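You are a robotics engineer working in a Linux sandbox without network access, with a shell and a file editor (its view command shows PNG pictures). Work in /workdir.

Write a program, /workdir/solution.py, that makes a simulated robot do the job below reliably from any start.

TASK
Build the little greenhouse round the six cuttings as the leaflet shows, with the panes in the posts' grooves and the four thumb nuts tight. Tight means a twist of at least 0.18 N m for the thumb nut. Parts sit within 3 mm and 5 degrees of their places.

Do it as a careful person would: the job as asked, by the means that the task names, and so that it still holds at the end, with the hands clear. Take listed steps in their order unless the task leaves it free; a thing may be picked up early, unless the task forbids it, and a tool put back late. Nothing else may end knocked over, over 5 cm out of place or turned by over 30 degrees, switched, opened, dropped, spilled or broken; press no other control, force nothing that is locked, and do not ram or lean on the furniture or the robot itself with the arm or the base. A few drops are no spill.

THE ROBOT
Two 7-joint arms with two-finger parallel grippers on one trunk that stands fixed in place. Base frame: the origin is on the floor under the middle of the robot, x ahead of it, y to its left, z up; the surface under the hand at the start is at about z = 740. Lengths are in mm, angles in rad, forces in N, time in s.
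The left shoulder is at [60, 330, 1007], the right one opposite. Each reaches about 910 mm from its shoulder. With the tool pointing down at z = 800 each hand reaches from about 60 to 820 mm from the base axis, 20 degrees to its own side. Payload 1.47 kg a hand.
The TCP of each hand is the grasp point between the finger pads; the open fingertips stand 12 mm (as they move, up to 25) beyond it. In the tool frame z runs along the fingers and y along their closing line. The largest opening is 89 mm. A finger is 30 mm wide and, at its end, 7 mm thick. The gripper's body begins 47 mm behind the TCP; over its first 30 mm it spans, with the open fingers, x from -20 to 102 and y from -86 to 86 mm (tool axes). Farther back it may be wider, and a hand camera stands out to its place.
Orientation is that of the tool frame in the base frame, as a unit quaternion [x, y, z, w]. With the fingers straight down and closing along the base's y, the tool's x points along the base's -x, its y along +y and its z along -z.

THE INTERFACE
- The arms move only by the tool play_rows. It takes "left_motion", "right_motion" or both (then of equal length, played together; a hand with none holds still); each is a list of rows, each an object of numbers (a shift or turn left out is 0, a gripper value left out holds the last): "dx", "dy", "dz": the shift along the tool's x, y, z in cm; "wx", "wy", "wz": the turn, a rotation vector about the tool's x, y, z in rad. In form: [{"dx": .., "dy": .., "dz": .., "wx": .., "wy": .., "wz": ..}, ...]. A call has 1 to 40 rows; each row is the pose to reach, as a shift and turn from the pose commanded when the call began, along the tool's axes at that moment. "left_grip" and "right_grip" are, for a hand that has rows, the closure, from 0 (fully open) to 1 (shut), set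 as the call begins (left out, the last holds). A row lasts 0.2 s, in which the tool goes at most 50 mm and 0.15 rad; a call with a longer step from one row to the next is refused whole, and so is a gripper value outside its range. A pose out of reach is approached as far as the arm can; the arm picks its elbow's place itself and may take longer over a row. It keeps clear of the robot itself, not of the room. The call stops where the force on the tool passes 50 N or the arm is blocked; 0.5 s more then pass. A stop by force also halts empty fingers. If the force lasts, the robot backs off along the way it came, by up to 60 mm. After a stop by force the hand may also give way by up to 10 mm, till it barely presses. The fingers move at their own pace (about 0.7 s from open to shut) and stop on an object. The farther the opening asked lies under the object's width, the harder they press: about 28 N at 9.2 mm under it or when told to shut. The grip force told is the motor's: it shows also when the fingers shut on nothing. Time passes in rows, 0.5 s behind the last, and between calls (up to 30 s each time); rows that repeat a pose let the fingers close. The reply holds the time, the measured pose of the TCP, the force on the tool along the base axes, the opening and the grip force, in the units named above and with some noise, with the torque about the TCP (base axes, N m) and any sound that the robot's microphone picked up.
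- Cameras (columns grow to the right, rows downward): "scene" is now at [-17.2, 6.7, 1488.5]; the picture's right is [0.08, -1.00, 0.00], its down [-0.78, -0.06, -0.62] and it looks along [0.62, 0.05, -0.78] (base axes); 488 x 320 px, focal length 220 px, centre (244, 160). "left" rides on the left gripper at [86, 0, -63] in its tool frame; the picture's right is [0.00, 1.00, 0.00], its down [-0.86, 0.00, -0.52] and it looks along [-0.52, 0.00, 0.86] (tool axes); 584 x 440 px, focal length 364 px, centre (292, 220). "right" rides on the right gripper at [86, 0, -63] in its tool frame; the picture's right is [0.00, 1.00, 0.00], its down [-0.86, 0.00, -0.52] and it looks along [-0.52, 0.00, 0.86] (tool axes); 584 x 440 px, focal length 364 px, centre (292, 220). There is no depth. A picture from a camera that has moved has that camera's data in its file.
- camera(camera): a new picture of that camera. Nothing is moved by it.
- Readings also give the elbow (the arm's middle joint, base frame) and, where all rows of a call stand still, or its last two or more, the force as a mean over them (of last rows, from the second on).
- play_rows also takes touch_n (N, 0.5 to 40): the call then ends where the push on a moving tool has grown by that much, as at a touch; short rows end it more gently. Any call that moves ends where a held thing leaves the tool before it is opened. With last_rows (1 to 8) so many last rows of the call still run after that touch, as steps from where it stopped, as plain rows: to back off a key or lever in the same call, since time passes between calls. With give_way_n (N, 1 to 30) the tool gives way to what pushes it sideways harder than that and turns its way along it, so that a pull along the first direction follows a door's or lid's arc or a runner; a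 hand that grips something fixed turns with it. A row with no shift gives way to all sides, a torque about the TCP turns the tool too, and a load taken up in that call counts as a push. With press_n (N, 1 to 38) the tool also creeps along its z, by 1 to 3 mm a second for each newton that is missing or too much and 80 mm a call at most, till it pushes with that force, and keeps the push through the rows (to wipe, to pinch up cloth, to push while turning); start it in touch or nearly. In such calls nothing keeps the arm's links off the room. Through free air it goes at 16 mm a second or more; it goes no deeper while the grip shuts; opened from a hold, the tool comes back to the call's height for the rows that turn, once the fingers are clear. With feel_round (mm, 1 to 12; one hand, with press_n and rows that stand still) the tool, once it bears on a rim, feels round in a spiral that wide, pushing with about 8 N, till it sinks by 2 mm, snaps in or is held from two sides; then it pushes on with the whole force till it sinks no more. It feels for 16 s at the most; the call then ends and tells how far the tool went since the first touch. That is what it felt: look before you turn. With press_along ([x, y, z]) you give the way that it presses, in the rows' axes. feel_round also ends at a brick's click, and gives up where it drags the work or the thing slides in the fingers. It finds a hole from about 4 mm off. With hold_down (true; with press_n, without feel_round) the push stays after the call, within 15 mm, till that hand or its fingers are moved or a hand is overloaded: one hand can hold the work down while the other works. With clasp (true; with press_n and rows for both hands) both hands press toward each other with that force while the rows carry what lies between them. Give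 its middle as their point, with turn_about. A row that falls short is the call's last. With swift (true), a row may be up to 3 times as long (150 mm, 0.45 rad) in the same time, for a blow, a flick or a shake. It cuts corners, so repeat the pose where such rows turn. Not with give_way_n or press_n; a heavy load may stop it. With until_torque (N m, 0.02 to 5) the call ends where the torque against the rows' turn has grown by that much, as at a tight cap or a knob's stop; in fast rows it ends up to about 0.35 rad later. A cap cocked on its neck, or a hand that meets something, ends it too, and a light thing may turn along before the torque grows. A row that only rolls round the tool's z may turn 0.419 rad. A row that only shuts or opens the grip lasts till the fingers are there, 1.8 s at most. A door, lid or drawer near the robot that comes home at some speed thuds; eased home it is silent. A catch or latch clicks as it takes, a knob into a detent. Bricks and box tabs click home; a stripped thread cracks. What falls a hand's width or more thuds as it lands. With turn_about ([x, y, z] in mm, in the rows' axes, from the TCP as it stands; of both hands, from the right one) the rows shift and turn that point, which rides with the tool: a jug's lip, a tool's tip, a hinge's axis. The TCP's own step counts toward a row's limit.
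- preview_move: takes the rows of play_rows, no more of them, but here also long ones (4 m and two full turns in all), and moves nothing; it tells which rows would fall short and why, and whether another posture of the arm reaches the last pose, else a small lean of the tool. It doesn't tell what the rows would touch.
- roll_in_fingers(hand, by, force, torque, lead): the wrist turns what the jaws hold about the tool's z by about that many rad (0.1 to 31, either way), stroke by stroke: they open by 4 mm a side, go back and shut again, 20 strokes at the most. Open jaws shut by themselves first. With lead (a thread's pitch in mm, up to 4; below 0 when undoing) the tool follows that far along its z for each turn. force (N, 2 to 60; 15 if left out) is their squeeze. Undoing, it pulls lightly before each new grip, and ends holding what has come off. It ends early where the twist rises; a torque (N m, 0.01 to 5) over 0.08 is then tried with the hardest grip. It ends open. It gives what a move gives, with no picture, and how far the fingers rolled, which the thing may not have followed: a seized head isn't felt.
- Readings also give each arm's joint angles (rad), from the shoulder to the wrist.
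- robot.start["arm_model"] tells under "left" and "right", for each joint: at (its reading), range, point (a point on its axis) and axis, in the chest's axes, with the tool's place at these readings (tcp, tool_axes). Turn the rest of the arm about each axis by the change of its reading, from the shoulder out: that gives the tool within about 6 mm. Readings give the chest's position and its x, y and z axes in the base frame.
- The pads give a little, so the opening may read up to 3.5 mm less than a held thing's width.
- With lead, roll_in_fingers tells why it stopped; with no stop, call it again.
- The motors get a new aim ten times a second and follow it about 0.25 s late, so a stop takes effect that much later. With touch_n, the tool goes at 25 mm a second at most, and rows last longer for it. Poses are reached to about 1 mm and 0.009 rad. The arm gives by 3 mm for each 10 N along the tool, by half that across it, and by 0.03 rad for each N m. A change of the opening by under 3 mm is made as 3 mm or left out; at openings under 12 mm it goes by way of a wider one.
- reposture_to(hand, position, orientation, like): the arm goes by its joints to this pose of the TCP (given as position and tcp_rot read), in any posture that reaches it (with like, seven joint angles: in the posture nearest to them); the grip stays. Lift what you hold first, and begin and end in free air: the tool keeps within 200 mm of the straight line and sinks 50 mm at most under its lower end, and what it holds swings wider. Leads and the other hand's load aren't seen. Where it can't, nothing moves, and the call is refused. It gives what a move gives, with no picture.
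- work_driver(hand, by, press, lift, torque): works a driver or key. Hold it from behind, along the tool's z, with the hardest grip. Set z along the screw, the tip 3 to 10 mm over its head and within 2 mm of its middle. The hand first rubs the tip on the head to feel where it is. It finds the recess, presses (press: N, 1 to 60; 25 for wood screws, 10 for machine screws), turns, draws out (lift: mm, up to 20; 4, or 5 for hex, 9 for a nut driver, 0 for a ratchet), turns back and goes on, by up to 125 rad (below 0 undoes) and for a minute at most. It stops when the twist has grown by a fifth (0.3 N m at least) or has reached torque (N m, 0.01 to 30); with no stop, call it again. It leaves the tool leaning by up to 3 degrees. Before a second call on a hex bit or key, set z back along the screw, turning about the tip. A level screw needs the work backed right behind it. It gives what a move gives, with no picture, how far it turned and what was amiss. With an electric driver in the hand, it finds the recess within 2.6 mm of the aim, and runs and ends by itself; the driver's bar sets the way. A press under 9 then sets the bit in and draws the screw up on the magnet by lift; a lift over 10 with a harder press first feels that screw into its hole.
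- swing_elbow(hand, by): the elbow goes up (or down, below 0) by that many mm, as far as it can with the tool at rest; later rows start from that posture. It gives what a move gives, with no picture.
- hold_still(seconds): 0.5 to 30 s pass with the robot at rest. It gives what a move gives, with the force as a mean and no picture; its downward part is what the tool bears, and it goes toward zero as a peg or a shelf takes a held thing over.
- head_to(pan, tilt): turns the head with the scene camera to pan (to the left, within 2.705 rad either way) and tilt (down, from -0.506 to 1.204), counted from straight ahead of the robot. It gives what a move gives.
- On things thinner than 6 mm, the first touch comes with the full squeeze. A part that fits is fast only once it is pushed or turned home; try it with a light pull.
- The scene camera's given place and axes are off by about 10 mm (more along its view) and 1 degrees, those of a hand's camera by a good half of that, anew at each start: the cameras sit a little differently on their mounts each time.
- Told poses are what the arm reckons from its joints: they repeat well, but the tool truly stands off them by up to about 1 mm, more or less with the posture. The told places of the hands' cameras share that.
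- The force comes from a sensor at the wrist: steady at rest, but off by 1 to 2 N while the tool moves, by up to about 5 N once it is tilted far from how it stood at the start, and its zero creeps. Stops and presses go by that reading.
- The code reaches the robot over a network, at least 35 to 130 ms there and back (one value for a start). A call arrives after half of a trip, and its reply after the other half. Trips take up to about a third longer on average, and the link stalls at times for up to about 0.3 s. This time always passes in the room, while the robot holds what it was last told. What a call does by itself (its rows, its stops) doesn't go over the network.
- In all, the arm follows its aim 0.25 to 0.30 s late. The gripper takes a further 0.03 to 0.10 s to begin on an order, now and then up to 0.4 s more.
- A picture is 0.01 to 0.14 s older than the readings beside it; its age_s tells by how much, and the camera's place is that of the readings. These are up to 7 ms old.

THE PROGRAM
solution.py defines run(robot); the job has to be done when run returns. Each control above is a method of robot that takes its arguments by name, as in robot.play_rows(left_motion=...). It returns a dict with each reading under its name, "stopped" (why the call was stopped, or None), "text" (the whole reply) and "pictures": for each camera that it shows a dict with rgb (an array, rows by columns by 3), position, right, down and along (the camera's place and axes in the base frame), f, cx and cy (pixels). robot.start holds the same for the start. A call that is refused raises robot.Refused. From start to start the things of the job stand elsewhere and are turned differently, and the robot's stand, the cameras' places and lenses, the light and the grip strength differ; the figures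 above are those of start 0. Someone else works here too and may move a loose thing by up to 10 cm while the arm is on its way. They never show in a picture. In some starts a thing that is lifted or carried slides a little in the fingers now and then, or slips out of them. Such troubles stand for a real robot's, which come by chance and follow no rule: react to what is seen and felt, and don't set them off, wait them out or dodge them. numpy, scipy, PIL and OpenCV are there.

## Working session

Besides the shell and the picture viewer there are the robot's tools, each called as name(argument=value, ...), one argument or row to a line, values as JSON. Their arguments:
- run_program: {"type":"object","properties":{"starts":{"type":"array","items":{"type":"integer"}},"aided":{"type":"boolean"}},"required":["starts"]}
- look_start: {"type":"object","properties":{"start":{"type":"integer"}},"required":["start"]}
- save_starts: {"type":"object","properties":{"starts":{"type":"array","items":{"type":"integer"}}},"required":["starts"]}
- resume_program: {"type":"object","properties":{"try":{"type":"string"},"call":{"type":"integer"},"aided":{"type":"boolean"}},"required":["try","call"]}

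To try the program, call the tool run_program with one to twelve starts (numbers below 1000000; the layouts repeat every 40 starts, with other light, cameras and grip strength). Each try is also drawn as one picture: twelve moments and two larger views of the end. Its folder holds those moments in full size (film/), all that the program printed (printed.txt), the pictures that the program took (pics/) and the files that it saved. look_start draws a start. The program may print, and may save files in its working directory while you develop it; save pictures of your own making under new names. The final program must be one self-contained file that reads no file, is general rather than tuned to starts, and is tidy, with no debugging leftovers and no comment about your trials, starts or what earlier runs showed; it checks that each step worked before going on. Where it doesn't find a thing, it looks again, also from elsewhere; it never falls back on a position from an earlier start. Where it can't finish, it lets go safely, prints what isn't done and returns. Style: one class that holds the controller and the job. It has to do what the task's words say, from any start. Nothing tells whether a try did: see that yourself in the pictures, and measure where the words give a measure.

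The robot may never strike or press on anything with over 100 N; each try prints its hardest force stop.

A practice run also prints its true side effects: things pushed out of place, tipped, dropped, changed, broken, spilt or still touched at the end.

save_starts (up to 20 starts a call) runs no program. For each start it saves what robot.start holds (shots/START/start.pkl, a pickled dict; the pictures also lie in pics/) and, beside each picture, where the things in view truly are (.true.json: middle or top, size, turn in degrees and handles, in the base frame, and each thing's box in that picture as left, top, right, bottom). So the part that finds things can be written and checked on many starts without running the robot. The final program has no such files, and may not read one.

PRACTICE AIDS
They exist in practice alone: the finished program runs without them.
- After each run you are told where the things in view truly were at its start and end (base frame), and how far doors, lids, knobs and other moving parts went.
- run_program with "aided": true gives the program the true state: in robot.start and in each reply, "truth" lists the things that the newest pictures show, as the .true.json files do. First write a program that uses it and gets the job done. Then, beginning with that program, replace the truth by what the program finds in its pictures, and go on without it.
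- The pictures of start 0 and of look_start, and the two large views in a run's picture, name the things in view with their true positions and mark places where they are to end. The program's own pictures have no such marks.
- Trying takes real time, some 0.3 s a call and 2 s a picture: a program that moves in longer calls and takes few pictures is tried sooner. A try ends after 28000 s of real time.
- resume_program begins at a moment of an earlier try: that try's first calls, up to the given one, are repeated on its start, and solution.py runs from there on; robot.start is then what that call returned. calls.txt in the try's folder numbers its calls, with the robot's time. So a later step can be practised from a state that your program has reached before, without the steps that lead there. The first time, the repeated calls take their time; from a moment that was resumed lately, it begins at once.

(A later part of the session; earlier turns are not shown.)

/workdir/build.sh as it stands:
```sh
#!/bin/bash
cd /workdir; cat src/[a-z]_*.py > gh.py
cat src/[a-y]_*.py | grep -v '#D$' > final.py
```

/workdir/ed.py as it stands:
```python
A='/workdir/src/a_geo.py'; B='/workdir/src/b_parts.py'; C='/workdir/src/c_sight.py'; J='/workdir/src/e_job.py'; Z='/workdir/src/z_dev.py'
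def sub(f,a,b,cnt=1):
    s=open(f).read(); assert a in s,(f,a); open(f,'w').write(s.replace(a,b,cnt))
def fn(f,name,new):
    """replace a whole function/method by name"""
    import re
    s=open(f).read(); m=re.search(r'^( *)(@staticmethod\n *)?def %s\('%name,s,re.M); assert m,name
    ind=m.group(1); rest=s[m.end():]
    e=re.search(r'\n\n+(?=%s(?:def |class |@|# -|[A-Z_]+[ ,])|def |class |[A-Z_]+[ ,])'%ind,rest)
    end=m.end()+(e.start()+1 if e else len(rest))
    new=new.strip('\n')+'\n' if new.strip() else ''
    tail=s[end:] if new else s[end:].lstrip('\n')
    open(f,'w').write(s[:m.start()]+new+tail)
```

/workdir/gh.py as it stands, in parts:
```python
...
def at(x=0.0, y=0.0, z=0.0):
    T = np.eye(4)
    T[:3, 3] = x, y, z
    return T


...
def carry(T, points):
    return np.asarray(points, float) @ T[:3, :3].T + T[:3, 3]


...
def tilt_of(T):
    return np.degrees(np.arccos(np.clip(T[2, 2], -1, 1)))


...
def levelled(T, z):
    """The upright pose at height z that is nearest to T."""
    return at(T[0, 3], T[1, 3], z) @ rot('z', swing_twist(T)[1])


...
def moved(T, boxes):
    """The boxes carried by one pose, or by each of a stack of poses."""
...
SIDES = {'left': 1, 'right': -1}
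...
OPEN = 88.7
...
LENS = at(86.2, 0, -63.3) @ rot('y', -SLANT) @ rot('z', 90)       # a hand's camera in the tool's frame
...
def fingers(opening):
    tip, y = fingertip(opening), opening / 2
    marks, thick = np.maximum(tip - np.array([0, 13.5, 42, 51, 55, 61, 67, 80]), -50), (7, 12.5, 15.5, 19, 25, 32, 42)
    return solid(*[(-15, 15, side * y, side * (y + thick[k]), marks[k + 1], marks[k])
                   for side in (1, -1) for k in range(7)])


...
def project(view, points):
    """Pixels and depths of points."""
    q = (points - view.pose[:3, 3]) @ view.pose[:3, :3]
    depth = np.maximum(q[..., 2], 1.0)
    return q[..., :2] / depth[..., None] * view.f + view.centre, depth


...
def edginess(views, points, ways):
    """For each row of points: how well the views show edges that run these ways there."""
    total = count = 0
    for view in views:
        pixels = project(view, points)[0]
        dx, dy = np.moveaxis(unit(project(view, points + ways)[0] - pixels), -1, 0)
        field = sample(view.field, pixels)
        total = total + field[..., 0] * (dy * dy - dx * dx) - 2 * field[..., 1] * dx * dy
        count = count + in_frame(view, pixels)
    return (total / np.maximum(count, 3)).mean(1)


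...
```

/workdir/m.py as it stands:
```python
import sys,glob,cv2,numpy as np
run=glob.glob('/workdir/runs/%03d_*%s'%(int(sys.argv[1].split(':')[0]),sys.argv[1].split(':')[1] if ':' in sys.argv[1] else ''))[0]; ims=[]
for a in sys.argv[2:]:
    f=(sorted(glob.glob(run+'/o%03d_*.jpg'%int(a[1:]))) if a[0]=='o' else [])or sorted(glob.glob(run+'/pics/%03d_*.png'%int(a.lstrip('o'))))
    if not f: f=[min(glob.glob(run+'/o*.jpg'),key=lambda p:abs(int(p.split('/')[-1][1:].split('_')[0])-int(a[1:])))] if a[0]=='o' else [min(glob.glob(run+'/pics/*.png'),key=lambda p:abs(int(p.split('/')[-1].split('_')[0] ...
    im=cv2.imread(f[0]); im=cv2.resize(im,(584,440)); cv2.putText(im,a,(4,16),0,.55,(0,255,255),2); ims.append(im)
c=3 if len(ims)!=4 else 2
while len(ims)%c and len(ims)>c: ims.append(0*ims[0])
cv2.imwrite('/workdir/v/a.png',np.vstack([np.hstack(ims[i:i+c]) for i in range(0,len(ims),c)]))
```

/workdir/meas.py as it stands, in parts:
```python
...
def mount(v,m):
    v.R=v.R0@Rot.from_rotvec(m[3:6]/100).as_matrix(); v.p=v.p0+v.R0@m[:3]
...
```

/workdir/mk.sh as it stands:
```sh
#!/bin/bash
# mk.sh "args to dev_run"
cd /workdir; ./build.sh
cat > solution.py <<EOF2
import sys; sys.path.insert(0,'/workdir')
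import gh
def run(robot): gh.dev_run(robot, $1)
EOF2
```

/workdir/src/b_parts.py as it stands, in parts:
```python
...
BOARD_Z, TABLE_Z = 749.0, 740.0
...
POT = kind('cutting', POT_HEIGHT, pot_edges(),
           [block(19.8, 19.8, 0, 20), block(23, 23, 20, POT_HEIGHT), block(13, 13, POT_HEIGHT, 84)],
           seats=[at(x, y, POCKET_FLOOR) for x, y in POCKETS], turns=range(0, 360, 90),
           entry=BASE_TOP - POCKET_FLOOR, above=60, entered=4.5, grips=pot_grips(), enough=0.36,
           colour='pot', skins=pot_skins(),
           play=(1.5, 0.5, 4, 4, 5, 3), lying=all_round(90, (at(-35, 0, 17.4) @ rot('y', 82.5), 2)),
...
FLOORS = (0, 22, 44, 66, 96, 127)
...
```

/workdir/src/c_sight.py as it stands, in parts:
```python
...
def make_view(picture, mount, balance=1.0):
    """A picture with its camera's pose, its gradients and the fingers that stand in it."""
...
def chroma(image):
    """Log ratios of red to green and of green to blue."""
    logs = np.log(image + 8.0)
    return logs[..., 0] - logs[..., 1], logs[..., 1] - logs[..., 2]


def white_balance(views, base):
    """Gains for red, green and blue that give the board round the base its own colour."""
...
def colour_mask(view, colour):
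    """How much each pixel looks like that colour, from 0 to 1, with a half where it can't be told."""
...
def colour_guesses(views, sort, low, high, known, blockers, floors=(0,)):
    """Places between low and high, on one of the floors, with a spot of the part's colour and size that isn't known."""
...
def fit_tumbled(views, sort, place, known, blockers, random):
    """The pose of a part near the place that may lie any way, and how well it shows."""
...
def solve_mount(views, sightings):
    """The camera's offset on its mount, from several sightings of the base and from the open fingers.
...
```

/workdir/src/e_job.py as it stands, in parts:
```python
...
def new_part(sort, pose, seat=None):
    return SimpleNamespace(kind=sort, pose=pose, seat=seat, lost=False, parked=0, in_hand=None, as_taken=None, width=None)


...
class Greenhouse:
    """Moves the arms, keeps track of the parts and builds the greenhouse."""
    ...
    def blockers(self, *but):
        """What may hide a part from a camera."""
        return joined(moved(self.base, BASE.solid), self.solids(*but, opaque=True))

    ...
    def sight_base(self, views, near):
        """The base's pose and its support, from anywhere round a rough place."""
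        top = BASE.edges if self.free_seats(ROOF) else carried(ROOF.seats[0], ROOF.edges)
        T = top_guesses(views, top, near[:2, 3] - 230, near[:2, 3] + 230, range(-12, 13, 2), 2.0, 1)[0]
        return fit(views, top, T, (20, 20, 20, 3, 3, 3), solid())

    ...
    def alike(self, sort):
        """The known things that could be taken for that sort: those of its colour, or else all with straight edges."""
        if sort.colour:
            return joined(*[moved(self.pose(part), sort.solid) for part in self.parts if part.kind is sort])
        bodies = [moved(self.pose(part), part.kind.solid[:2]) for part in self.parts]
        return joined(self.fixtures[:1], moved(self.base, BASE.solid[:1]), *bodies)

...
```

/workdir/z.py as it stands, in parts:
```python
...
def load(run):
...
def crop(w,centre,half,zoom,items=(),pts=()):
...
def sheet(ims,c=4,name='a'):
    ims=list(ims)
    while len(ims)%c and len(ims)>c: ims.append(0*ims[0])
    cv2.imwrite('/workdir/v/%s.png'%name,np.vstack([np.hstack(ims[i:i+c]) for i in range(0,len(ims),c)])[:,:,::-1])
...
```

View /workdir/runs/061_start481/film.png

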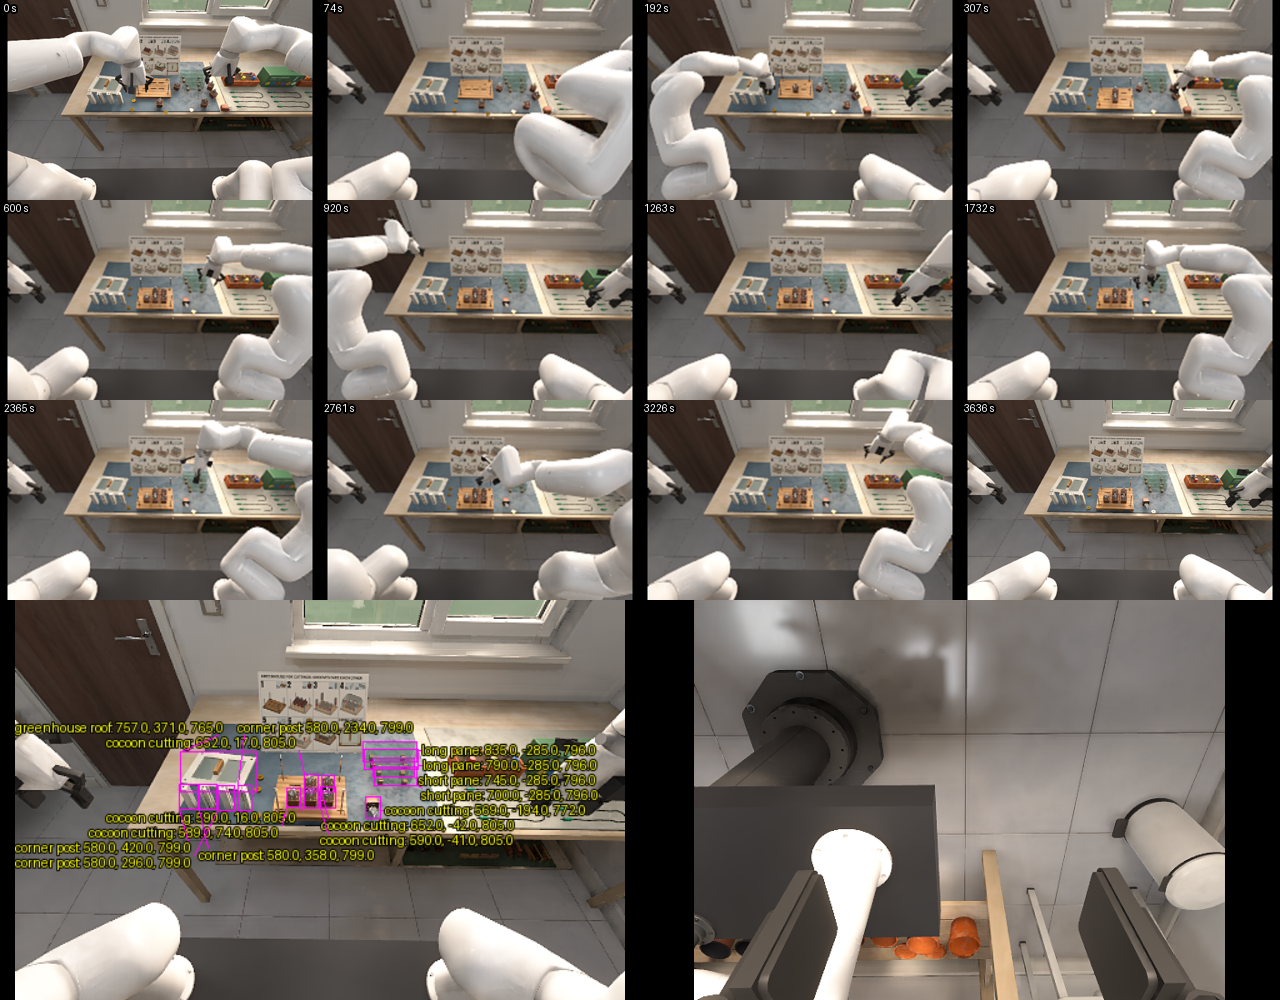

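```bash
cd /workdir; sed -n 120,182p src/z_dev.py; ls runs/061_start481/pics/*.png | sed -n '30,200p' | xargs -n1 basename | tr '\n' ' '
```

```text
    part, poses = self.held[hand], list(poses)
    if part is None or DEV.drop_at is None or options or opening is not None:
        DEV.drop_at = None if options else DEV.drop_at
        return real_play(self, hand, poses, start, opening, **options)
    if len(poses) < DEV.drop_at:
        DEV.drop_at -= len(poses)
        return real_play(self, hand, poses, start)
    real_play(self, hand, poses[:DEV.drop_at], start)
    DEV.drop_at, self.held[hand], part.pose, part.lost = None, None, self.tcp(hand) @ part.in_hand, True
    real_play(self, hand, [self.tcp(hand)] * 4, opening=part.width + 14)
    log('DROP', part.kind.name, part.pose[:3, 3] - self.base[:3, 3], tilt_of(part.pose))
    raise Setback(f'a {part.kind.name} was dropped')


for f in (take, play, dev_route, dev_error, dev_draw, dev_study, dev_setback, dev_view, dev_refind):
    setattr(Greenhouse, f.__name__, f)


def dev_save(job, name):
    saved = {key: value for key, value in vars(job).items() if key != 'robot'}
    saved['now'] = {key: value for key, value in job.now.items() if key != 'pictures'}
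    saved['parts'] = [SimpleNamespace(**{**vars(p), 'kind': p.kind.name, 'seat': None if p.seat is None else [s is p.seat for s in p.kind.seats].index(True)}) for p in job.parts]
    saved['held'] = {h: p and [q is p for q in job.parts].index(True) for h, p in job.held.items()}
    saved['counts'] = DEV.calls, DEV.pics
    pickle.dump(saved, open(name, 'wb'))


def dev_load(job, state):
    saved = pickle.load(open(state, 'rb'))
    DEV.calls, DEV.pics = saved.pop('counts')
    vars(job).update(saved)
    for part in job.parts:
        part.kind = next(k for k in STEPS if k.name == part.kind)
        part.seat = None if part.seat is None else part.kind.seats[part.seat]
    job.held = {h: None if k is None else job.parts[k] for h, k in job.held.items()}
    if job.board:
        job.fixtures = joined(job.fixtures[:1], furniture(*job.board), job.fixtures[9:])


def dev_run(robot, first=0, last=99, state=None, script=None, **options):
    vars(DEV).update(options)
    DEV.rng = np.random.default_rng(options.get('seed', int(robot.start['left_position'][0] * 10)))
    job = DEV.job = Greenhouse(Proxy(robot))
    DEV.file = open('log.txt', 'w')
    DEV.t_shut, DEV.p_shut = 0, 0
    if state:
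        dev_load(job, state)
    try:
        if script:
            import exp
            eval(script, vars(exp), {'job': job})
        for k, stage in list(enumerate(job.stages()))[first:last + 1]:
            t = time.process_time()
            stage()
            dev_save(job, 'state%d.pkl' % k)
            log('== stage', k, 'done; cpu %.0f' % (time.process_time() - t), 'MB', resource.getrusage(0).ru_maxrss >> 10)
        print('ok')
    except Exception as e:
        import traceback
        DEV.file.write(traceback.format_exc()); DEV.file.flush()
        print('FAILED', repr(e)[:200])
    dev_save(job, 'end.pkl')
    print('calls', DEV.calls)
081_right.png 083_right.png 086_right.png 088_right.png 090_right.png 097_left.png 1003_right.png 1005_right.png 1007_right.png 1009_right.png 100_left.png 1011_right.png 1015_left.png 1017_left.png 1020_left.png 1022_left.png 1024_left.png 1026_left.png 1028_left.png 1030_left.png 1032_left.png 1034_left.png 1037_right.png 1039_right.png 103_left.png 1041_right.png 1043_right.png 1045_right.png 1047_right.png 1049_right.png 1051_right.png 1054_right.png 1056_right.png 1058_right.png 1060_right.png 1062_right.png 1065_right.png 1067_right.png 1069_right.png 106_left.png 1071_right.png 1073_right.png 1076_right.png 1078_right.png 1081_right.png 1083_right.png 1085_right.png 1089_right.png 108_left.png 1091_right.png 1093_right.png 1095_right.png 1097_right.png 1100_right.png 1102_right.png 1104_right.png 1106_right.png 1108_right.png 110_left.png 1111_right.png 1113_right.png 1115_right.png 1117_right.png 1119_right.png 1124_left.png 1127_left.png 1129_left.png 1131_left.png 1133_left.png 1135_left.png 1137_left.png 1139_left.png 1141_left.png 1143_left.png 1146_right.png 1148_right.png 1150_right.png 1152_right.png 1154_right.png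 1156_right.png 1158_right.png 1160_right.png 1163_right.png 1165_right.png 1167_right.png 1169_right.png 1171_right.png 1174_right.png 1176_right.png 1178_right.png 117_left.png 1180_right.png 1182_right.png 1185_right.png 1187_right.png 1189_right.png 1191_right.png 1194_right.png 1198_right.png 119_left.png 1200_right.png 1202_right.png 1204_right.png 1206_right.png 1209_right.png 1211_right.png 1213_right.png 1215_right.png 1217_right.png 1220_right.png 1222_right.png 1224_right.png 1226_right.png 1228_right.png 122_left.png 1233_left.png 1235_left.png 1237_left.png 1239_left.png 1241_left.png 1243_left.png 1245_left.png 1247_left.png 1250_left.png 1252_left.png 1255_right.png 1257_right.png 1259_right.png 125_left.png 1261_right.png 1263_right.png 1265_right.png 1267_right.png 1269_right.png 1271_right.png 1273_right.png 1275_right.png 1277_right.png 1279_right.png 1283_right.png 1285_right.png 1287_right.png 1289_right.png 128_left.png 1291_right.png 1294_right.png 1296_right.png 1298_right.png 1300_right.png 1302_right.png 1305_right.png 1307_right.png 1309_right.png 1311_right.png 1314_right.png 1317_right.png 1319_right.png 131_left.png 1321_right.png 1323_right.png 1325_right.png 1330_right.png 1332_right.png 1334_right.png 1336_right.png 1338_right.png 1343_left.png 1345_left.png 1347_left.png 1349_left.png 1351_left.png 
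```

```bash
cd /workdir; cat > p1.py <<'EOF'
from ed import *
sub(C, """    total = count = 0
    for view in views:
        pixels = project(view, points)[0]
        dx, dy""", """    total = count = np.zeros(points.shape[:2])
    for view in views:
        pixels = project(view, points)[0]
        dx, dy""", 1)
EOF
python3 p1.py; ./mk.sh "0,7,max_setbacks=12"; sed -i 's/^PATIENCE = .*/PATIENCE = 16/' gh.py; grep -n "^PATIENCE" gh.py src/*.py
```

```text
gh.py:621:PATIENCE = 16
src/b_parts.py:364:PATIENCE = 32
```

run_program(
  starts=[481,486,489],
  aided=true,
)

```text
start 481: the program ran to its end; ended at 1889 s after 729 calls; force stops 0; side effects: none; picture: runs/062_start481/film.png
truly, at the start (base frame, mm): cocoon cutting middle [556.0, -28.0, 791.0], turned 178.0 degrees; cocoon cutting middle [556.0, -329.0, 791.0], turned -105.0 degrees; cocoon cutting middle [721.0, -412.0, 791.0], turned 66.0 degrees; cocoon cutting middle [529.0, -484.0, 763.0], turned -94.0 degrees; cocoon cutting middle [640.0, -413.0, 791.0], turned -66.0 degrees; cocoon cutting middle [716.0, -160.0, 791.0], turned -36.0 degrees; corner post middle [580.0, 420.0, 799.0], turned 0.0 degrees; corner post middle [580.0, 358.0, 799.0], turned -180.0 degrees; corner post middle [580.0, 296.0, 799.0], turned -90.0 degrees; corner post middle [580.0, 234.0, 799.0], turned 90.0 degrees; long pane middle [835.0, -285.0, 796.0], turned -90.0 degrees; long pane middle [790.0, -285.0, 796.0], turned -90.0 degrees; short pane middle [745.0, -285.0, 796.0], turned -90.0 degrees; short pane middle [700.0, -285.0, 796.0], turned -90.0 degrees; greenhouse roof middle [757.0, 371.0, 765.0], turned 82.0 degrees; thumb nut middle [592.0, 150.0, 755.0], turned 94.0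 degrees
truly, at the end (base frame, mm): cocoon cutting middle [686.0, 14.0, 805.0], turned -180.0 degrees; cocoon cutting middle [747.0, 15.0, 805.0], turned -90.0 degrees; cocoon cutting middle [747.0, -43.0, 805.0], turned -90.0 degrees; cocoon cutting middle [747.0, 74.0, 805.0], turned 90.0 degrees; cocoon cutting middle [683.0, 73.0, 805.0], turned 0.0 degrees; cocoon cutting middle [684.0, -42.0, 805.0], turned 0.0 degrees; corner post middle [640.0, -88.0, 816.0], turned 0.0 degrees; corner post middle [640.0, 118.0, 816.0], turned -90.0 degrees; long pane middle [790.0, 14.0, 818.0], turned -90.0 degrees; long pane middle [641.0, 15.0, 818.0], turned 90.0 degrees; short pane middle [716.0, 118.0, 818.0], turned 0.0 degrees; short pane middle [715.0, -88.0, 818.0], turned -180.0 degrees; greenhouse roof middle [716.0, 15.0, 882.0], turned 90.0 degrees; thumb nut middle [641.0, -88.0, 882.0], turned -139.0 degrees; thumb nut middle [640.0, 118.0, 882.0], turned -84.0 degrees; thumb nut middle [790.0, 119.0, 882.0], turned -24.0 degrees
Setback: a thumb nut is not where it was
Setback: a thumb nut slipped out
ok
calls 729

start 486: the program ran to its end; ended at 1921 s after 762 calls; force stops 0; side effects: none; picture: runs/062_start486/film.png
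truly, at the start (base frame, mm): cocoon cutting middle [476.0, 193.0, 791.0], turned 54.0 degrees; cocoon cutting middle [564.0, -210.0, 791.0], turned 77.0 degrees; cocoon cutting middle [513.0, -303.0, 791.0], turned -172.0 degrees; cocoon cutting middle [571.0, -70.0, 791.0], turned 78.0 degrees; cocoon cutting middle [660.0, -332.0, 791.0], turned -177.0 degrees; cocoon cutting middle [832.0, -192.0, 791.0], turned -76.0 degrees; corner post middle [530.0, 520.0, 799.0], turned 0.0 degrees; corner post middle [530.0, 458.0, 799.0], turned -180.0 degrees; corner post middle [530.0, 396.0, 799.0], turned -90.0 degrees; corner post middle [530.0, 334.0, 799.0], turned 90.0 degrees; long pane middle [785.0, -185.0, 796.0], turned -90.0 degrees; long pane middle [740.0, -185.0, 796.0], turned -90.0 degrees; short pane middle [695.0, -185.0, 796.0], turned -90.0 degrees; short pane middle [650.0, -185.0, 796.0], turned -90.0 degrees; greenhouse roof middle [707.0, 505.0, 765.0], turned 98.0 degrees; thumb nut middle [451.0, 335.0, 750.0], turned -108.0 degrees
truly, at the end (base frame, mm): cocoon cutting middle [635.0, 113.0, 805.0], turned 90.0 degrees; cocoon cutting middle [633.0, 56.0, 805.0], turned 90.0 degrees; cocoon cutting middle [633.0, 172.0, 805.0], turned -90.0 degrees; cocoon cutting middle [697.0, 113.0, 805.0], turned 89.0 degrees; cocoon cutting middle [696.0, 56.0, 805.0], turned -90.0 degrees; cocoon cutting middle [697.0, 170.0, 805.0], turned -180.0 degrees; corner post middle [589.0, 10.0, 816.0], turned 1.0 degrees; corner post middle [590.0, 217.0, 816.0], turned -91.0 degrees; long pane middle [739.0, 114.0, 818.0], turned -90.0 degrees; long pane middle [589.0, 114.0, 818.0], turned -90.0 degrees; short pane middle [666.0, 217.0, 818.0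], turned 180.0 degrees; short pane middle [664.0, 9.0, 818.0], turned 180.0 degrees; greenhouse roof middle [665.0, 113.0, 882.0], turned 90.0 degrees; thumb nut middle [741.0, 216.0, 882.0], turned 60.0 degrees; thumb nut middle [590.0, 10.0, 882.0], turned -11.0 degrees; thumb nut middle [591.0, 216.0, 882.0], turned 115.0 degrees
Setback: a thumb nut slipped out
ok
calls 762

start 489: the program ran to its end; ended at 1805 s after 692 calls; force stops 0; side effects: none; picture: runs/062_start489/film.png
truly, at the start (base frame, mm): cocoon cutting middle [541.0, -280.0, 791.0], turned -23.0 degrees; cocoon cutting middle [636.0, -414.0, 791.0], turned 91.0 degrees; cocoon cutting middle [563.0, -473.0, 791.0], turned -29.0 degrees; cocoon cutting middle [627.0, -220.0, 791.0], turned -19.0 degrees; cocoon cutting middle [722.0, -201.0, 791.0], turned 112.0 degrees; cocoon cutting middle [667.0, -513.0, 785.0], turned -35.0 degrees; corner post middle [580.0, 370.0, 799.0], turned 0.0 degrees; corner post middle [580.0, 308.0, 799.0], turned -180.0 degrees; corner post middle [580.0, 246.0, 799.0], turned -90.0 degrees; corner post middle [580.0, 184.0, 799.0], turned 90.0 degrees; long pane middle [835.0, -335.0, 796.0], turned -90.0 degrees; long pane middle [790.0, -335.0, 796.0], turned -90.0 degrees; short pane middle [745.0, -335.0, 796.0], turned -90.0 degrees; short pane middle [700.0, -335.0, 796.0], turned -90.0 degrees; greenhouse roof middle [722.0, 280.0, 765.0], turned -90.0 degrees; thumb nut middle [528.0, 149.0, 755.0], turned 163.0 degrees
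truly, at the end (base frame, mm): cocoon cutting middle [748.0, -35.0, 805.0], turned 0.0 degrees; cocoon cutting middle [685.0, 22.0, 805.0], turned 180.0 degrees; cocoon cutting middle [748.0, 23.0, 805.0], turned 90.0 degrees; cocoon cutting middle [748.0, -93.0, 805.0], turned 0.0 degrees; cocoon cutting middle [686.0, -35.0, 805.0], turned 180.0 degrees; cocoon cutting middle [686.0, -92.0, 805.0], turned 0.0 degrees; corner post middle [791.0, -139.0, 816.0], turned 90.0 degrees; corner post middle [791.0, 67.0, 816.0], turned -180.0 degrees; corner post middle [641.0, 67.0, 816.0], turned -90.0 degrees; corner post middle [641.0, -139.0, 816.0], turned 0.0 degrees; long pane middle [790.0, -35.0, 818.0], turned 90.0 degrees; long pane middle [641.0, -37.0, 818.0], turned -90.0 degrees; short pane middle [716.0, -138.0, 818.0], turned 0.0 degrees; greenhouse roof middle [716.0, -35.0, 882.0], turned -90.0 degrees; thumb nut middle [642.0, 67.0, 882.0], turned 95.0 degrees; thumb nut middle [792.0, 67.0, 882.0], turned -158.0 degrees
ok
calls 692
```

```bash
cd /workdir; ls runs/061_start481/pics/*.png | xargs -n1 basename | sort -n | awk -F_ '$1>230 && $1<480' | sed 's/.png//;s/_right/R/;s/_left/L/' | tr '\n' ' '; echo; cat runs/061_start481/pics/081_right.json | head -c 600; echo; cat z.py | head -50; grep -n "cutting" runs/062_start481/log.txt | cut -c1-170 | head -50
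```

```text
234R 238R 241R 243R 247R 249R 251R 258R 260R 264R 266R 268R 270R 277R 280R 283R 286R 288R 293R 297L 299L 303R 305R 307R 309R 312R 316R 318R 320R 322R 324R 329R 331R 333R 335R 337R 343R 345R 347R 349R 351R 357L 359L 361L 363L 365L 367L 369L 371L 374R 376R 378R 381R 383R 385R 387R 389R 392R 394R 396R 398R 400R 404R 406R 408R 410R 412R 416R 418R 421R 423R 425R 428R 430R 432R 434R 436R 440R 442R 444R 446R 448R 451R 453R 455R 457R 459R 464L 466L 468L 470L 473L 476L 478L 
{"position": [480.1, -185.1, 956.1], "right": [-0.9809, 0.1949, 0.0005], "down": [0.1667, 0.8378, 0.5201], "along": [0.1009, 0.5102, -0.8541], "f": 364.4, "cx": 292.0, "cy": 220.0, "age_s": 0.03}
import sys,glob,cv2,numpy as np,pickle,json
from types import SimpleNamespace
import gh
from gh import *
KIND={k.name:k for k in STEPS}
def rundir(run):
    a,b=(run.split(':')+[''])[:2]; return glob.glob('/workdir/runs/%03d_*%s'%(int(a),b))[0]
def load(run):
    d=rundir(run); V=[]
    with open(d+'/views.pkl','rb') as f:
        while True:
            try: V.append(pickle.load(f))
            except EOFError: break
    P=sorted(p for p in glob.glob(d+'/pics/*.png') if 'scene' not in p and not p.split('/')[-1].startswith('000'))
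    P=sorted(P,key=lambda p:int(p.split('/')[-1].split('_')[0]))[-len(V):]
    for v,p in zip(V,P): v['file']=p
    return {v['n']:v for v in V}
def view_of(v):
    rgb=cv2.imread(v['file'])[:,:,::-1]; j=json.load(open(v['file'][:-3]+'json'))
    j=dict(j); j['rgb']=rgb
    for a,b in (('focal','f'),):
        if a in j: j[b]=j[a]
    w=make_view(j,at(),v.get('balance',1)); w.pose=v['pose']; w.tool=v['tool']; w.fingers=moved(w.tool,fingers(v['w'])); w.raw=rgb; w.rec=v
    return w
def crop(w,centre,half,zoom,items=(),pts=()):
    cx,cy=np.round(centre).astype(int); hx,hy=half
    im=cv2.warpAffine(np.ascontiguousarray(w.raw),np.array([[zoom,0,(hx-cx+0.5)*zoom-0.5],[0,zoom,(hy-cy+0.5)*zoom-0.5]],float),(2*hx*zoom,2*hy*zoom),flags=cv2.INTER_CUBIC)
    allp=[(p,(0,255,0)) for p in pts]
    for edges,T in items:
        P,_,_,s=facing(w.pose[:3,3],edges,T); allp+=[(p,(255,0,0)) for p in P[s]]
    for p,c in allp:
        u=(project(w,np.array(p,float))[0]-[cx-hx,cy-hy]+0.5)*zoom-0.5
        if abs(u).max()<3000: cv2.circle(im,tuple(np.round(u*16).astype(int).tolist()),20,c,-1,cv2.LINE_AA,4)
    return im
def sheet(ims,c=4,name='a'):
    ims=list(ims)
    while len(ims)%c and len(ims)>c: ims.append(0*ims[0])
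    cv2.imwrite('/workdir/v/%s.png'%name,np.vstack([np.hstack(ims[i:i+c]) for i in range(0,len(ims),c)])[:,:,::-1])
def studies(pat):
    for f in sorted(glob.glob('/workdir/runs/%s/study*.pkl'%pat)):
        name,place,views,truth,blockers=pickle.load(open(f,'rb'))
        for w in views:
            w.image=w.image.astype(np.float32); w.slopes=slopes(w.image); w.raw=np.clip(w.image,0,255).astype('u1')
        yield SimpleNamespace(file=f,tag=f.split('start')[1].replace('/study',':')[:-4],sort=KIND[name],place=place,views=views,truth=truth,blockers=blockers)
def truth_of(s,T):
    c=carry(T,[0,0,{'cutting':42,'roof':16}.get(s.sort.name,s.sort.top/2)]); near=[t for t in s.truth if s.sort.name in t['name'] and norm(c-t['centre'])<40]
    return '%s t%d/%d'%(np.round(c-near[0]['centre'],1),tilt_of(T),near[0]['tilt']) if near else 't%d z%d'%(tilt_of(T),c[2])
def label(im,t):
    cv2.putText(im,t,(2,12),0,.42,(255,255,0),1,cv2.LINE_AA); return im
25:51 87s  standing cutting 0.75 True
26:51 87s  add cutting True [-158.55 -43.28 0.69] 0.07 err [0.8 -0.3 0.7] yaw -0 tilt 0/0
27:51 87s  standing cutting 0.73 True
28:51 87s  add cutting True [-158.6 -343.6 0.1] 0.03 err [0.8 0.4 0.1] yaw 0 tilt 0/0
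29:51 87s  standing cutting 0.72 True
30:51 87s  add cutting True [1.07 -175.11 0.79] 0.11 err [0.4 -0.1 0.8] yaw 1 tilt 0/0
31:51 87s  standing cutting 0.70 True
32:51 87s  add cutting True [6.33 -426.37 -0.08] 0.01 err [0.7 0.6 -0.1] yaw 1 tilt 0/0
33:51 87s  standing cutting 0.68 True
34:51 87s  add cutting True [-74.73 -427.7 -0.09] 0.01 err [0.6 0.3 -0.1] yaw 1 tilt 0/0
35:51 87s  standing cutting 0.27 False
43:62 118s  study cutting 5 [-184.14 -477. 15.84] 0.46 0.39
44:62 118s  add cutting True [-183.49 -458.69 7.83] 81.95 err [-0.5 -1.2 -0.3] yaw -0 tilt 82/83
49:73 138s move cutting left seat lean 5 0.93 0.00 [-158.55 -43.28 0.69] 0.07 [-31. -0.04 14.]
51:78 155s  measure cutting 0.71 0.71 False [-0.78 -0.13 0.22] err [-0. -0.4 0.9] yaw 0 tilt 0/0
52:81 159s  measure cutting 0.64 0.58 False [-0.01 -0.2 -0.] err [-0.1 -0.5 0.9] yaw 0 tilt 0/0
55:85 164s  grip cutting [-0.36 0.04 0.19] [0.27 0.1 -0.38]
58:87 167s  grip cutting [0.02 0.02 -0.04] [0.01 0.09 0.06]
65:94 175s  confirm cutting 0.46 [-0.98 -0.3 -1.87] [0.55 1.37 -0.01] err [-0.9 -0.3 -1.7] yaw 0 tilt 1/0
99:152 271s move cutting right seat lean 0 0.84 0.00 [-62.72 -343.99 0.21] 0.03 [31. -0.13 14.11]
101:156 280s  measure cutting 0.68 0.68 False [-0.34 -1.01 -0.31] err [0.4 -0.6 -0.2] yaw -0 tilt 0/0
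102:159 284s  measure cutting 0.62 0.64 False [-0.1 0.05 -0.15] err [0.2 -0.6 -0.4] yaw -0 tilt 0/0
105:163 293s  grip cutting [-1.08 -0.01 0.37] [-0.13 0.01 0.37]
108:165 295s  grip cutting [-0.2 -0.02 0.19] [-0.09 -0.17 -0.11]
115:172 304s  confirm cutting 0.64 [1.17 0.03 0.5] [-0.04 -0.2 -0.11] err [0.1 -0.5 -0.7] yaw 1 tilt 0/0
116:172 304s move cutting right seat lean 5 0.97 0.00 [21.54 -428.37 1.1] 0.01 [-30.71 58.15 15.19]
117:174 308s  measure cutting 0.75 0.76 False [-0.28 -0.62 -0.14] err [0.3 -0.4 -0.2] yaw 0 tilt 0/0
118:177 312s  measure cutting 0.71 0.66 False [-0.17 -0. -0.47] err [0.1 -0.4 -0.7] yaw 0 tilt 0/0
121:182 323s  grip cutting [-0.52 0.03 0.22] [0.16 -0.26 -0.05]
124:184 326s  grip cutting [0.09 0.01 -0.1] [0.05 0.07 0.05]
131:190 334s  confirm cutting 0.65 [0.25 0.34 0.76] [0.13 0.16 -0.23] err [-0. 0.1 -0.5] yaw 0 tilt 0/0
132:190 334s move cutting right seat lean -5 1.58 0.00 [102.31 -427.07 1.1] 0.01 [30.73 -58.15 15.18]
133:193 341s  measure cutting 0.74 0.75 False [-0.75 -1.04 -0.11] err [-0. -0.4 -0.2] yaw 0 tilt 0/0
134:196 345s  measure cutting 0.66 0.58 False [-0.11 0.09 -0.01] err [-0.1 -0.4 -0.2] yaw 0 tilt 0/0
137:202 364s  grip cutting [0.45 0.04 -0.17] [0.51 0.47 0.21]
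140:204 366s  grip cutting [-0.39 0.02 0.34] [-0.06 -0.3 -0.15]
147:211 375s  confirm cutting 0.60 [0.58 0.05 0.77] [0.31 0.37 0.08] err [0.1 -0.9 -0.6] yaw -0 tilt 1/0
148:211 375s move cutting right seat lean 0 2.14 0.90 [96.86 -175.46 2.3] 0.11 [-31.41 -57.78 15.51]
149:213 378s  measure cutting 0.76 0.76 False [-0.08 0.09 -0.49] err [0.3 -0. 0.3] yaw 0 tilt 0/0
150:216 382s  measure cutting 0.71 0.72 False [-0.1 -0.27 -0.63] err [0.1 -0.3 -0.3] yaw 0 tilt 0/0
153:221 389s  grip cutting [-0.46 0.33 -2.29] [1.72 0.16 -0.07]
156:223 392s  grip cutting [0.14 0.08 -0.12] [0.08 0.15 0.09]
163:230 401s  confirm cutting 0.65 [-0.27 0.56 0.05] [0.47 -0.28 0.3] err [0.2 -0.6 -0.6] yaw -0 tilt 0/0
164:230 401s move cutting right park 82 lean -80 25.46 0.90 [-88.13 -459.41 8.69] 81.95 [13.22 -210.72 18.26]
165:232 411s  measure cutting 0.49 0.51 False [0.13 -1.63 -2.06] err [-0.6 -2.4 -0.4] yaw -12 tilt 79/83
166:235 415s  measure cutting 0.41 0.42 False [-0.17 0.63 0.62] err [-0.7 -1.9 -0.5] yaw -7 tilt 80/83
169:239 423s  grip cutting [2.35 0.4 9.99] [1.8 -9.53 -1.9]
172:244 429s  measure cutting 0.74 0.74 False [0.42 0.98 0.57] err [-0. -0.1 0.2] yaw -0 tilt 83/83
173:244 429s move cutting left park 0 lean -50 19.89 0.90 [13.63 -209.75 18.83] 82.85 [-21.78 -210.72 0.86]
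174:247 444s  measure cutting 0.54 0.55 False [-0.37 0.67 -1.25] err [-0.4 0.5 -1.1] yaw -9 tilt 83/83
```

```bash
cd /workdir; python3 m.py 61:481 280 283 288 293 299 305 312 320 331
```

```text
(no output)
```

View /workdir/v/a.png

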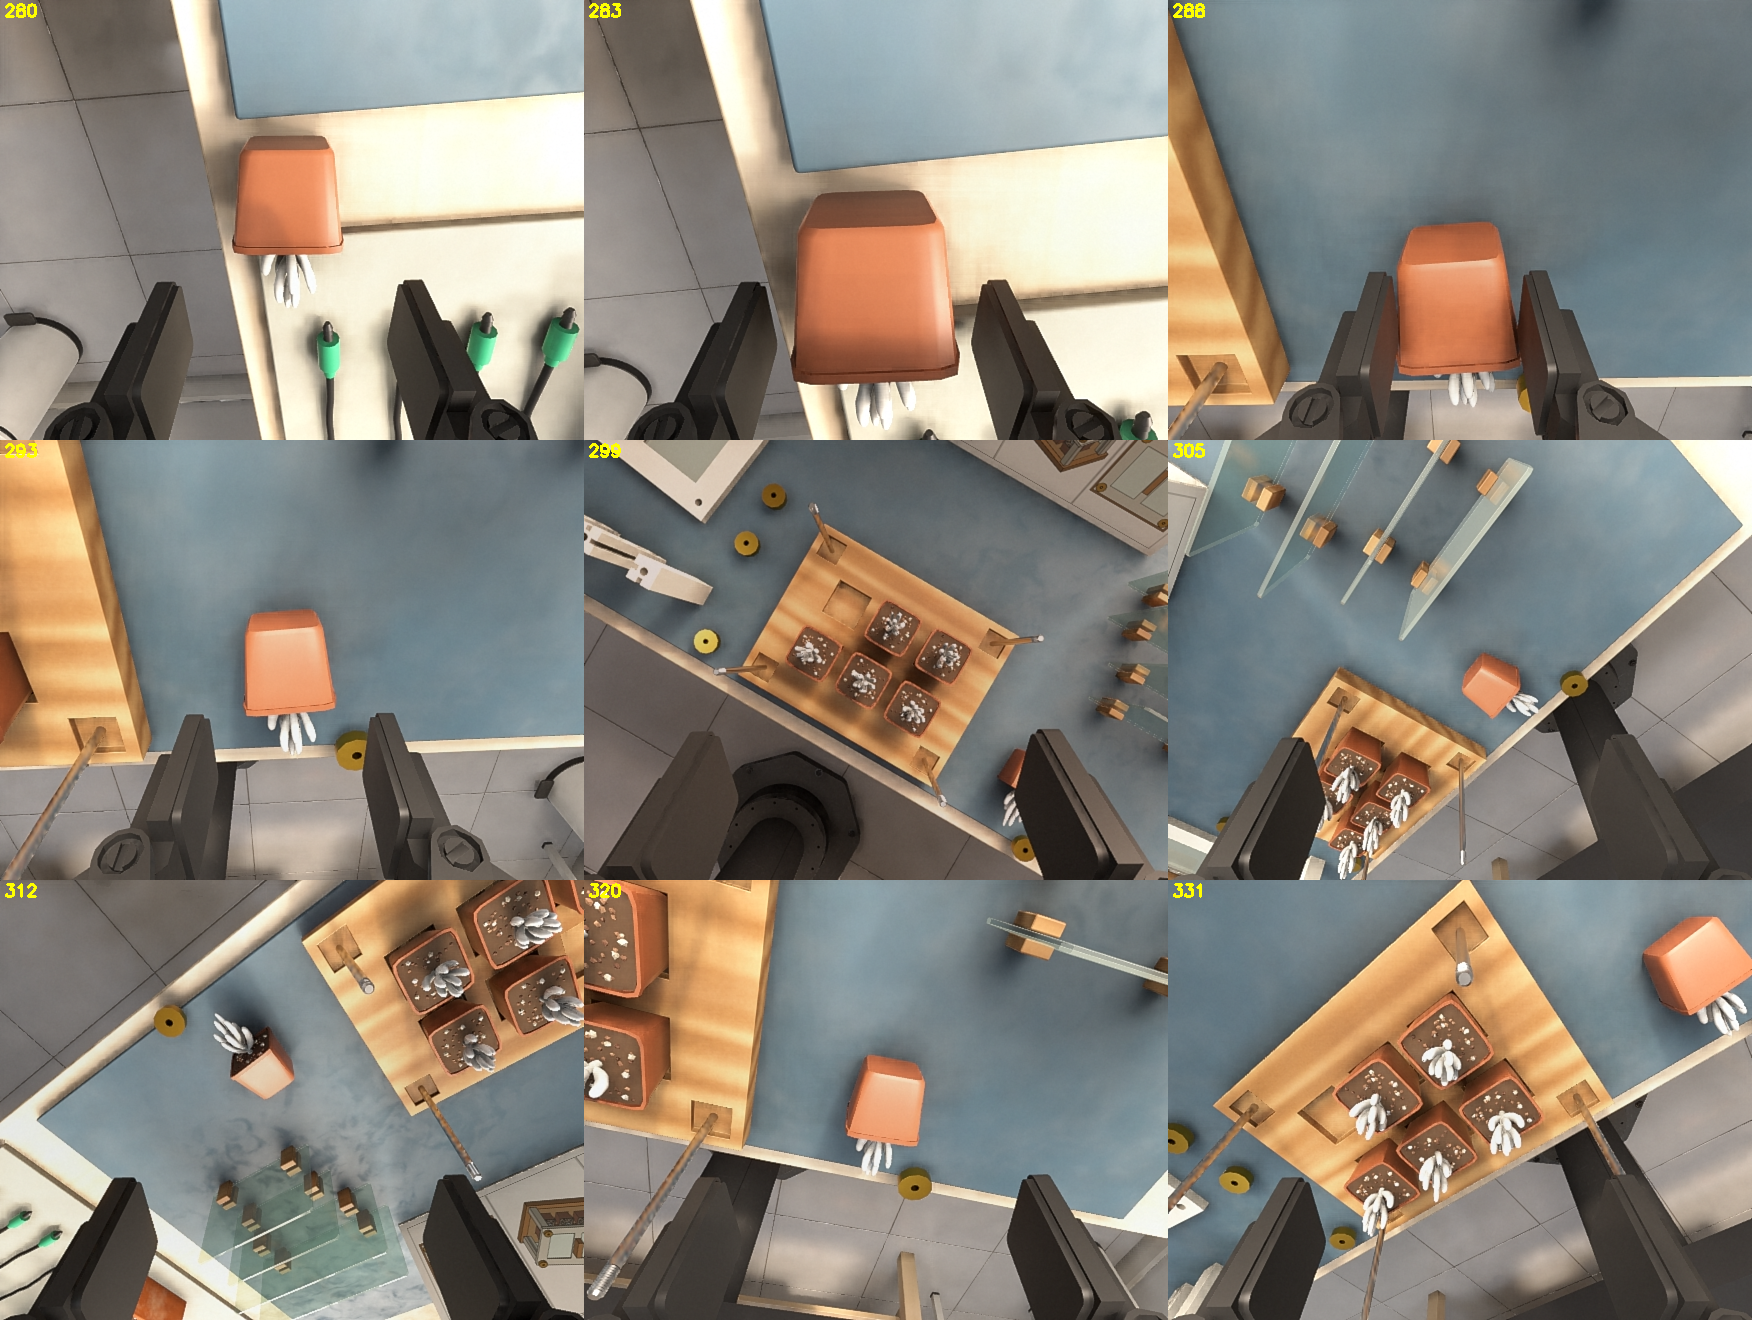

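```bash
cd /workdir; cat > off.py <<'EOF'
from z import *
class R: start={}; Refused=ValueError
def raw(d,n):
    f=glob.glob(d+'/pics/%03d_*.png'%n)[0]; j=json.load(open(f[:-3]+'json')); j['rgb']=cv2.imread(f)[:,:,::-1].copy(); return j,f.split('_')[-1][:-4]
def get(job,d,n,w=OPEN):
    j,h=raw(d,n); v=make_view(j,job.mount[h],job.balance[h]); v.tool=v.told@inv(LENS); v.fingers=moved(v.tool,fingers(w)); v.raw=j['rgb']; return v
def setup(d,rough):
    job=Greenhouse(R); P=sorted((int(p.split('/')[-1].split('_')[0]),p.split('_')[-1][:-4]) for p in glob.glob(d+'/pics/*.png')); P=[p for p in P if p[0]]
    for h in SIDES:
        views=[get(job,d,n) for n in [n for n,k in P if k==h][:5]]
        s=[(v,*job.sight_base([v],rough)) for v in views]; s=[(v,T) for v,T,u in s if u>.3]
        m,b,sc=solve_mount(*zip(*s)); job.mount[h],job.base=m,levelled(b,BOARD_Z)
        for v in views: v.pose=v.told@m
        job.balance[h]=white_balance(views,job.base); print(h,sc,b[:3,3],job.balance[h])
    return job,P
EOF
cat > t50.py <<'EOF'
from off import *
d='runs/061_start481'; job,P=setup(d,at(715,15,749))
job.base=at(621,16,BOARD_Z)
for s in POT.seats[:6]: job.parts.append(new_part(POT,at(),s))
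place=np.array([575,-194,770.])
for ns in ((303,305,307,309,312),(316,318,320,322,324)):
    V=[get(job,d,n) for n in ns]
    print(colour_guesses(V,POT,place[:2]-170,place[:2]+170,job.alike(POT),job.blockers(),FLOORS))
    T,s,l=fit_tumbled(V,POT,place,job.alike(POT),job.blockers(),job.random); print(carry(T,[0,0,42]),tilt_of(T),s,l)
ims=[]
for v in V:
    c=project(v,place)[0]; ims.append(crop(v,c,(70,70),2,[(POT.edges,T)])); print(v.image[int(c[1]),int(c[0])], np.array(chroma(v.image))[:,int(c[1]),int(c[0])])
for col in ('pot','clay','soil'):
  for v in V:
    w=SimpleNamespace(**vars(v)); w.raw=np.repeat((255*colour_mask(v,col)).astype('u1')[...,None],3,2); ims.append(crop(w,project(v,place)[0],(70,70),2))
sheet(ims,5)
EOF
python3 t50.py; grep -n "skins\|'clay'\|'soil'" src/b_parts.py
```

```text
left 0.19955916297074255 [715.26  14.41 749.48] [0.93 1.   1.05]
right 0.18119198988839408 [715.43  15.06 748.31] [1.   1.   1.02]
[array([ 583.  , -184.  ,  764.84]), array([621.  , -26.  , 808.84]), array([ 619.  , -118.  ,  891.84])]
[ 593.77 -195.09  791.12] 6.099404035228381 0.24317552681704518 0.24409492019994872
[array([ 583.  , -184.  ,  764.84]), array([ 655.  , -170.  ,  891.84]), array([ 553.  , -252.  ,  891.84]), array([ 631.  , -244.  ,  891.84]), array([ 595.  , -116.  ,  891.84]), array([ 519.  , -148.  ,  891.84])]
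[ 593.1  -196.88  785.39] 14.578450224284886 0.19006003607527633 0.17096694802027806
[40.17 26.89 20.17] [0.32 0.21]
[253.55 174.97 128.67] [0.36 0.29]
[239.25 166.33 125.19] [0.35 0.27]
[253.98 187.05 147.31] [0.29 0.23]
[54.22 48.52 46.08] [0.1  0.04]
122:def pot_skins():
126:    return {'clay': skin(rim, wall, 2), 'soil': skin(rim, [(0.91, 40), (0.75, 40), (0.45, 40), (0, 40)], 2)}
306:    colour, skins: its colour as a whole and patch by patch; grips: the ways to hold it;
330:           colour='pot', skins=pot_skins(),
349:           skins={'brass': skin(ring(13.2, 20), [(0.2, 0), (0.5, 0), (0.5, 4), (0.8, 4), (1, 4), (1, 7), (1, 10),
```

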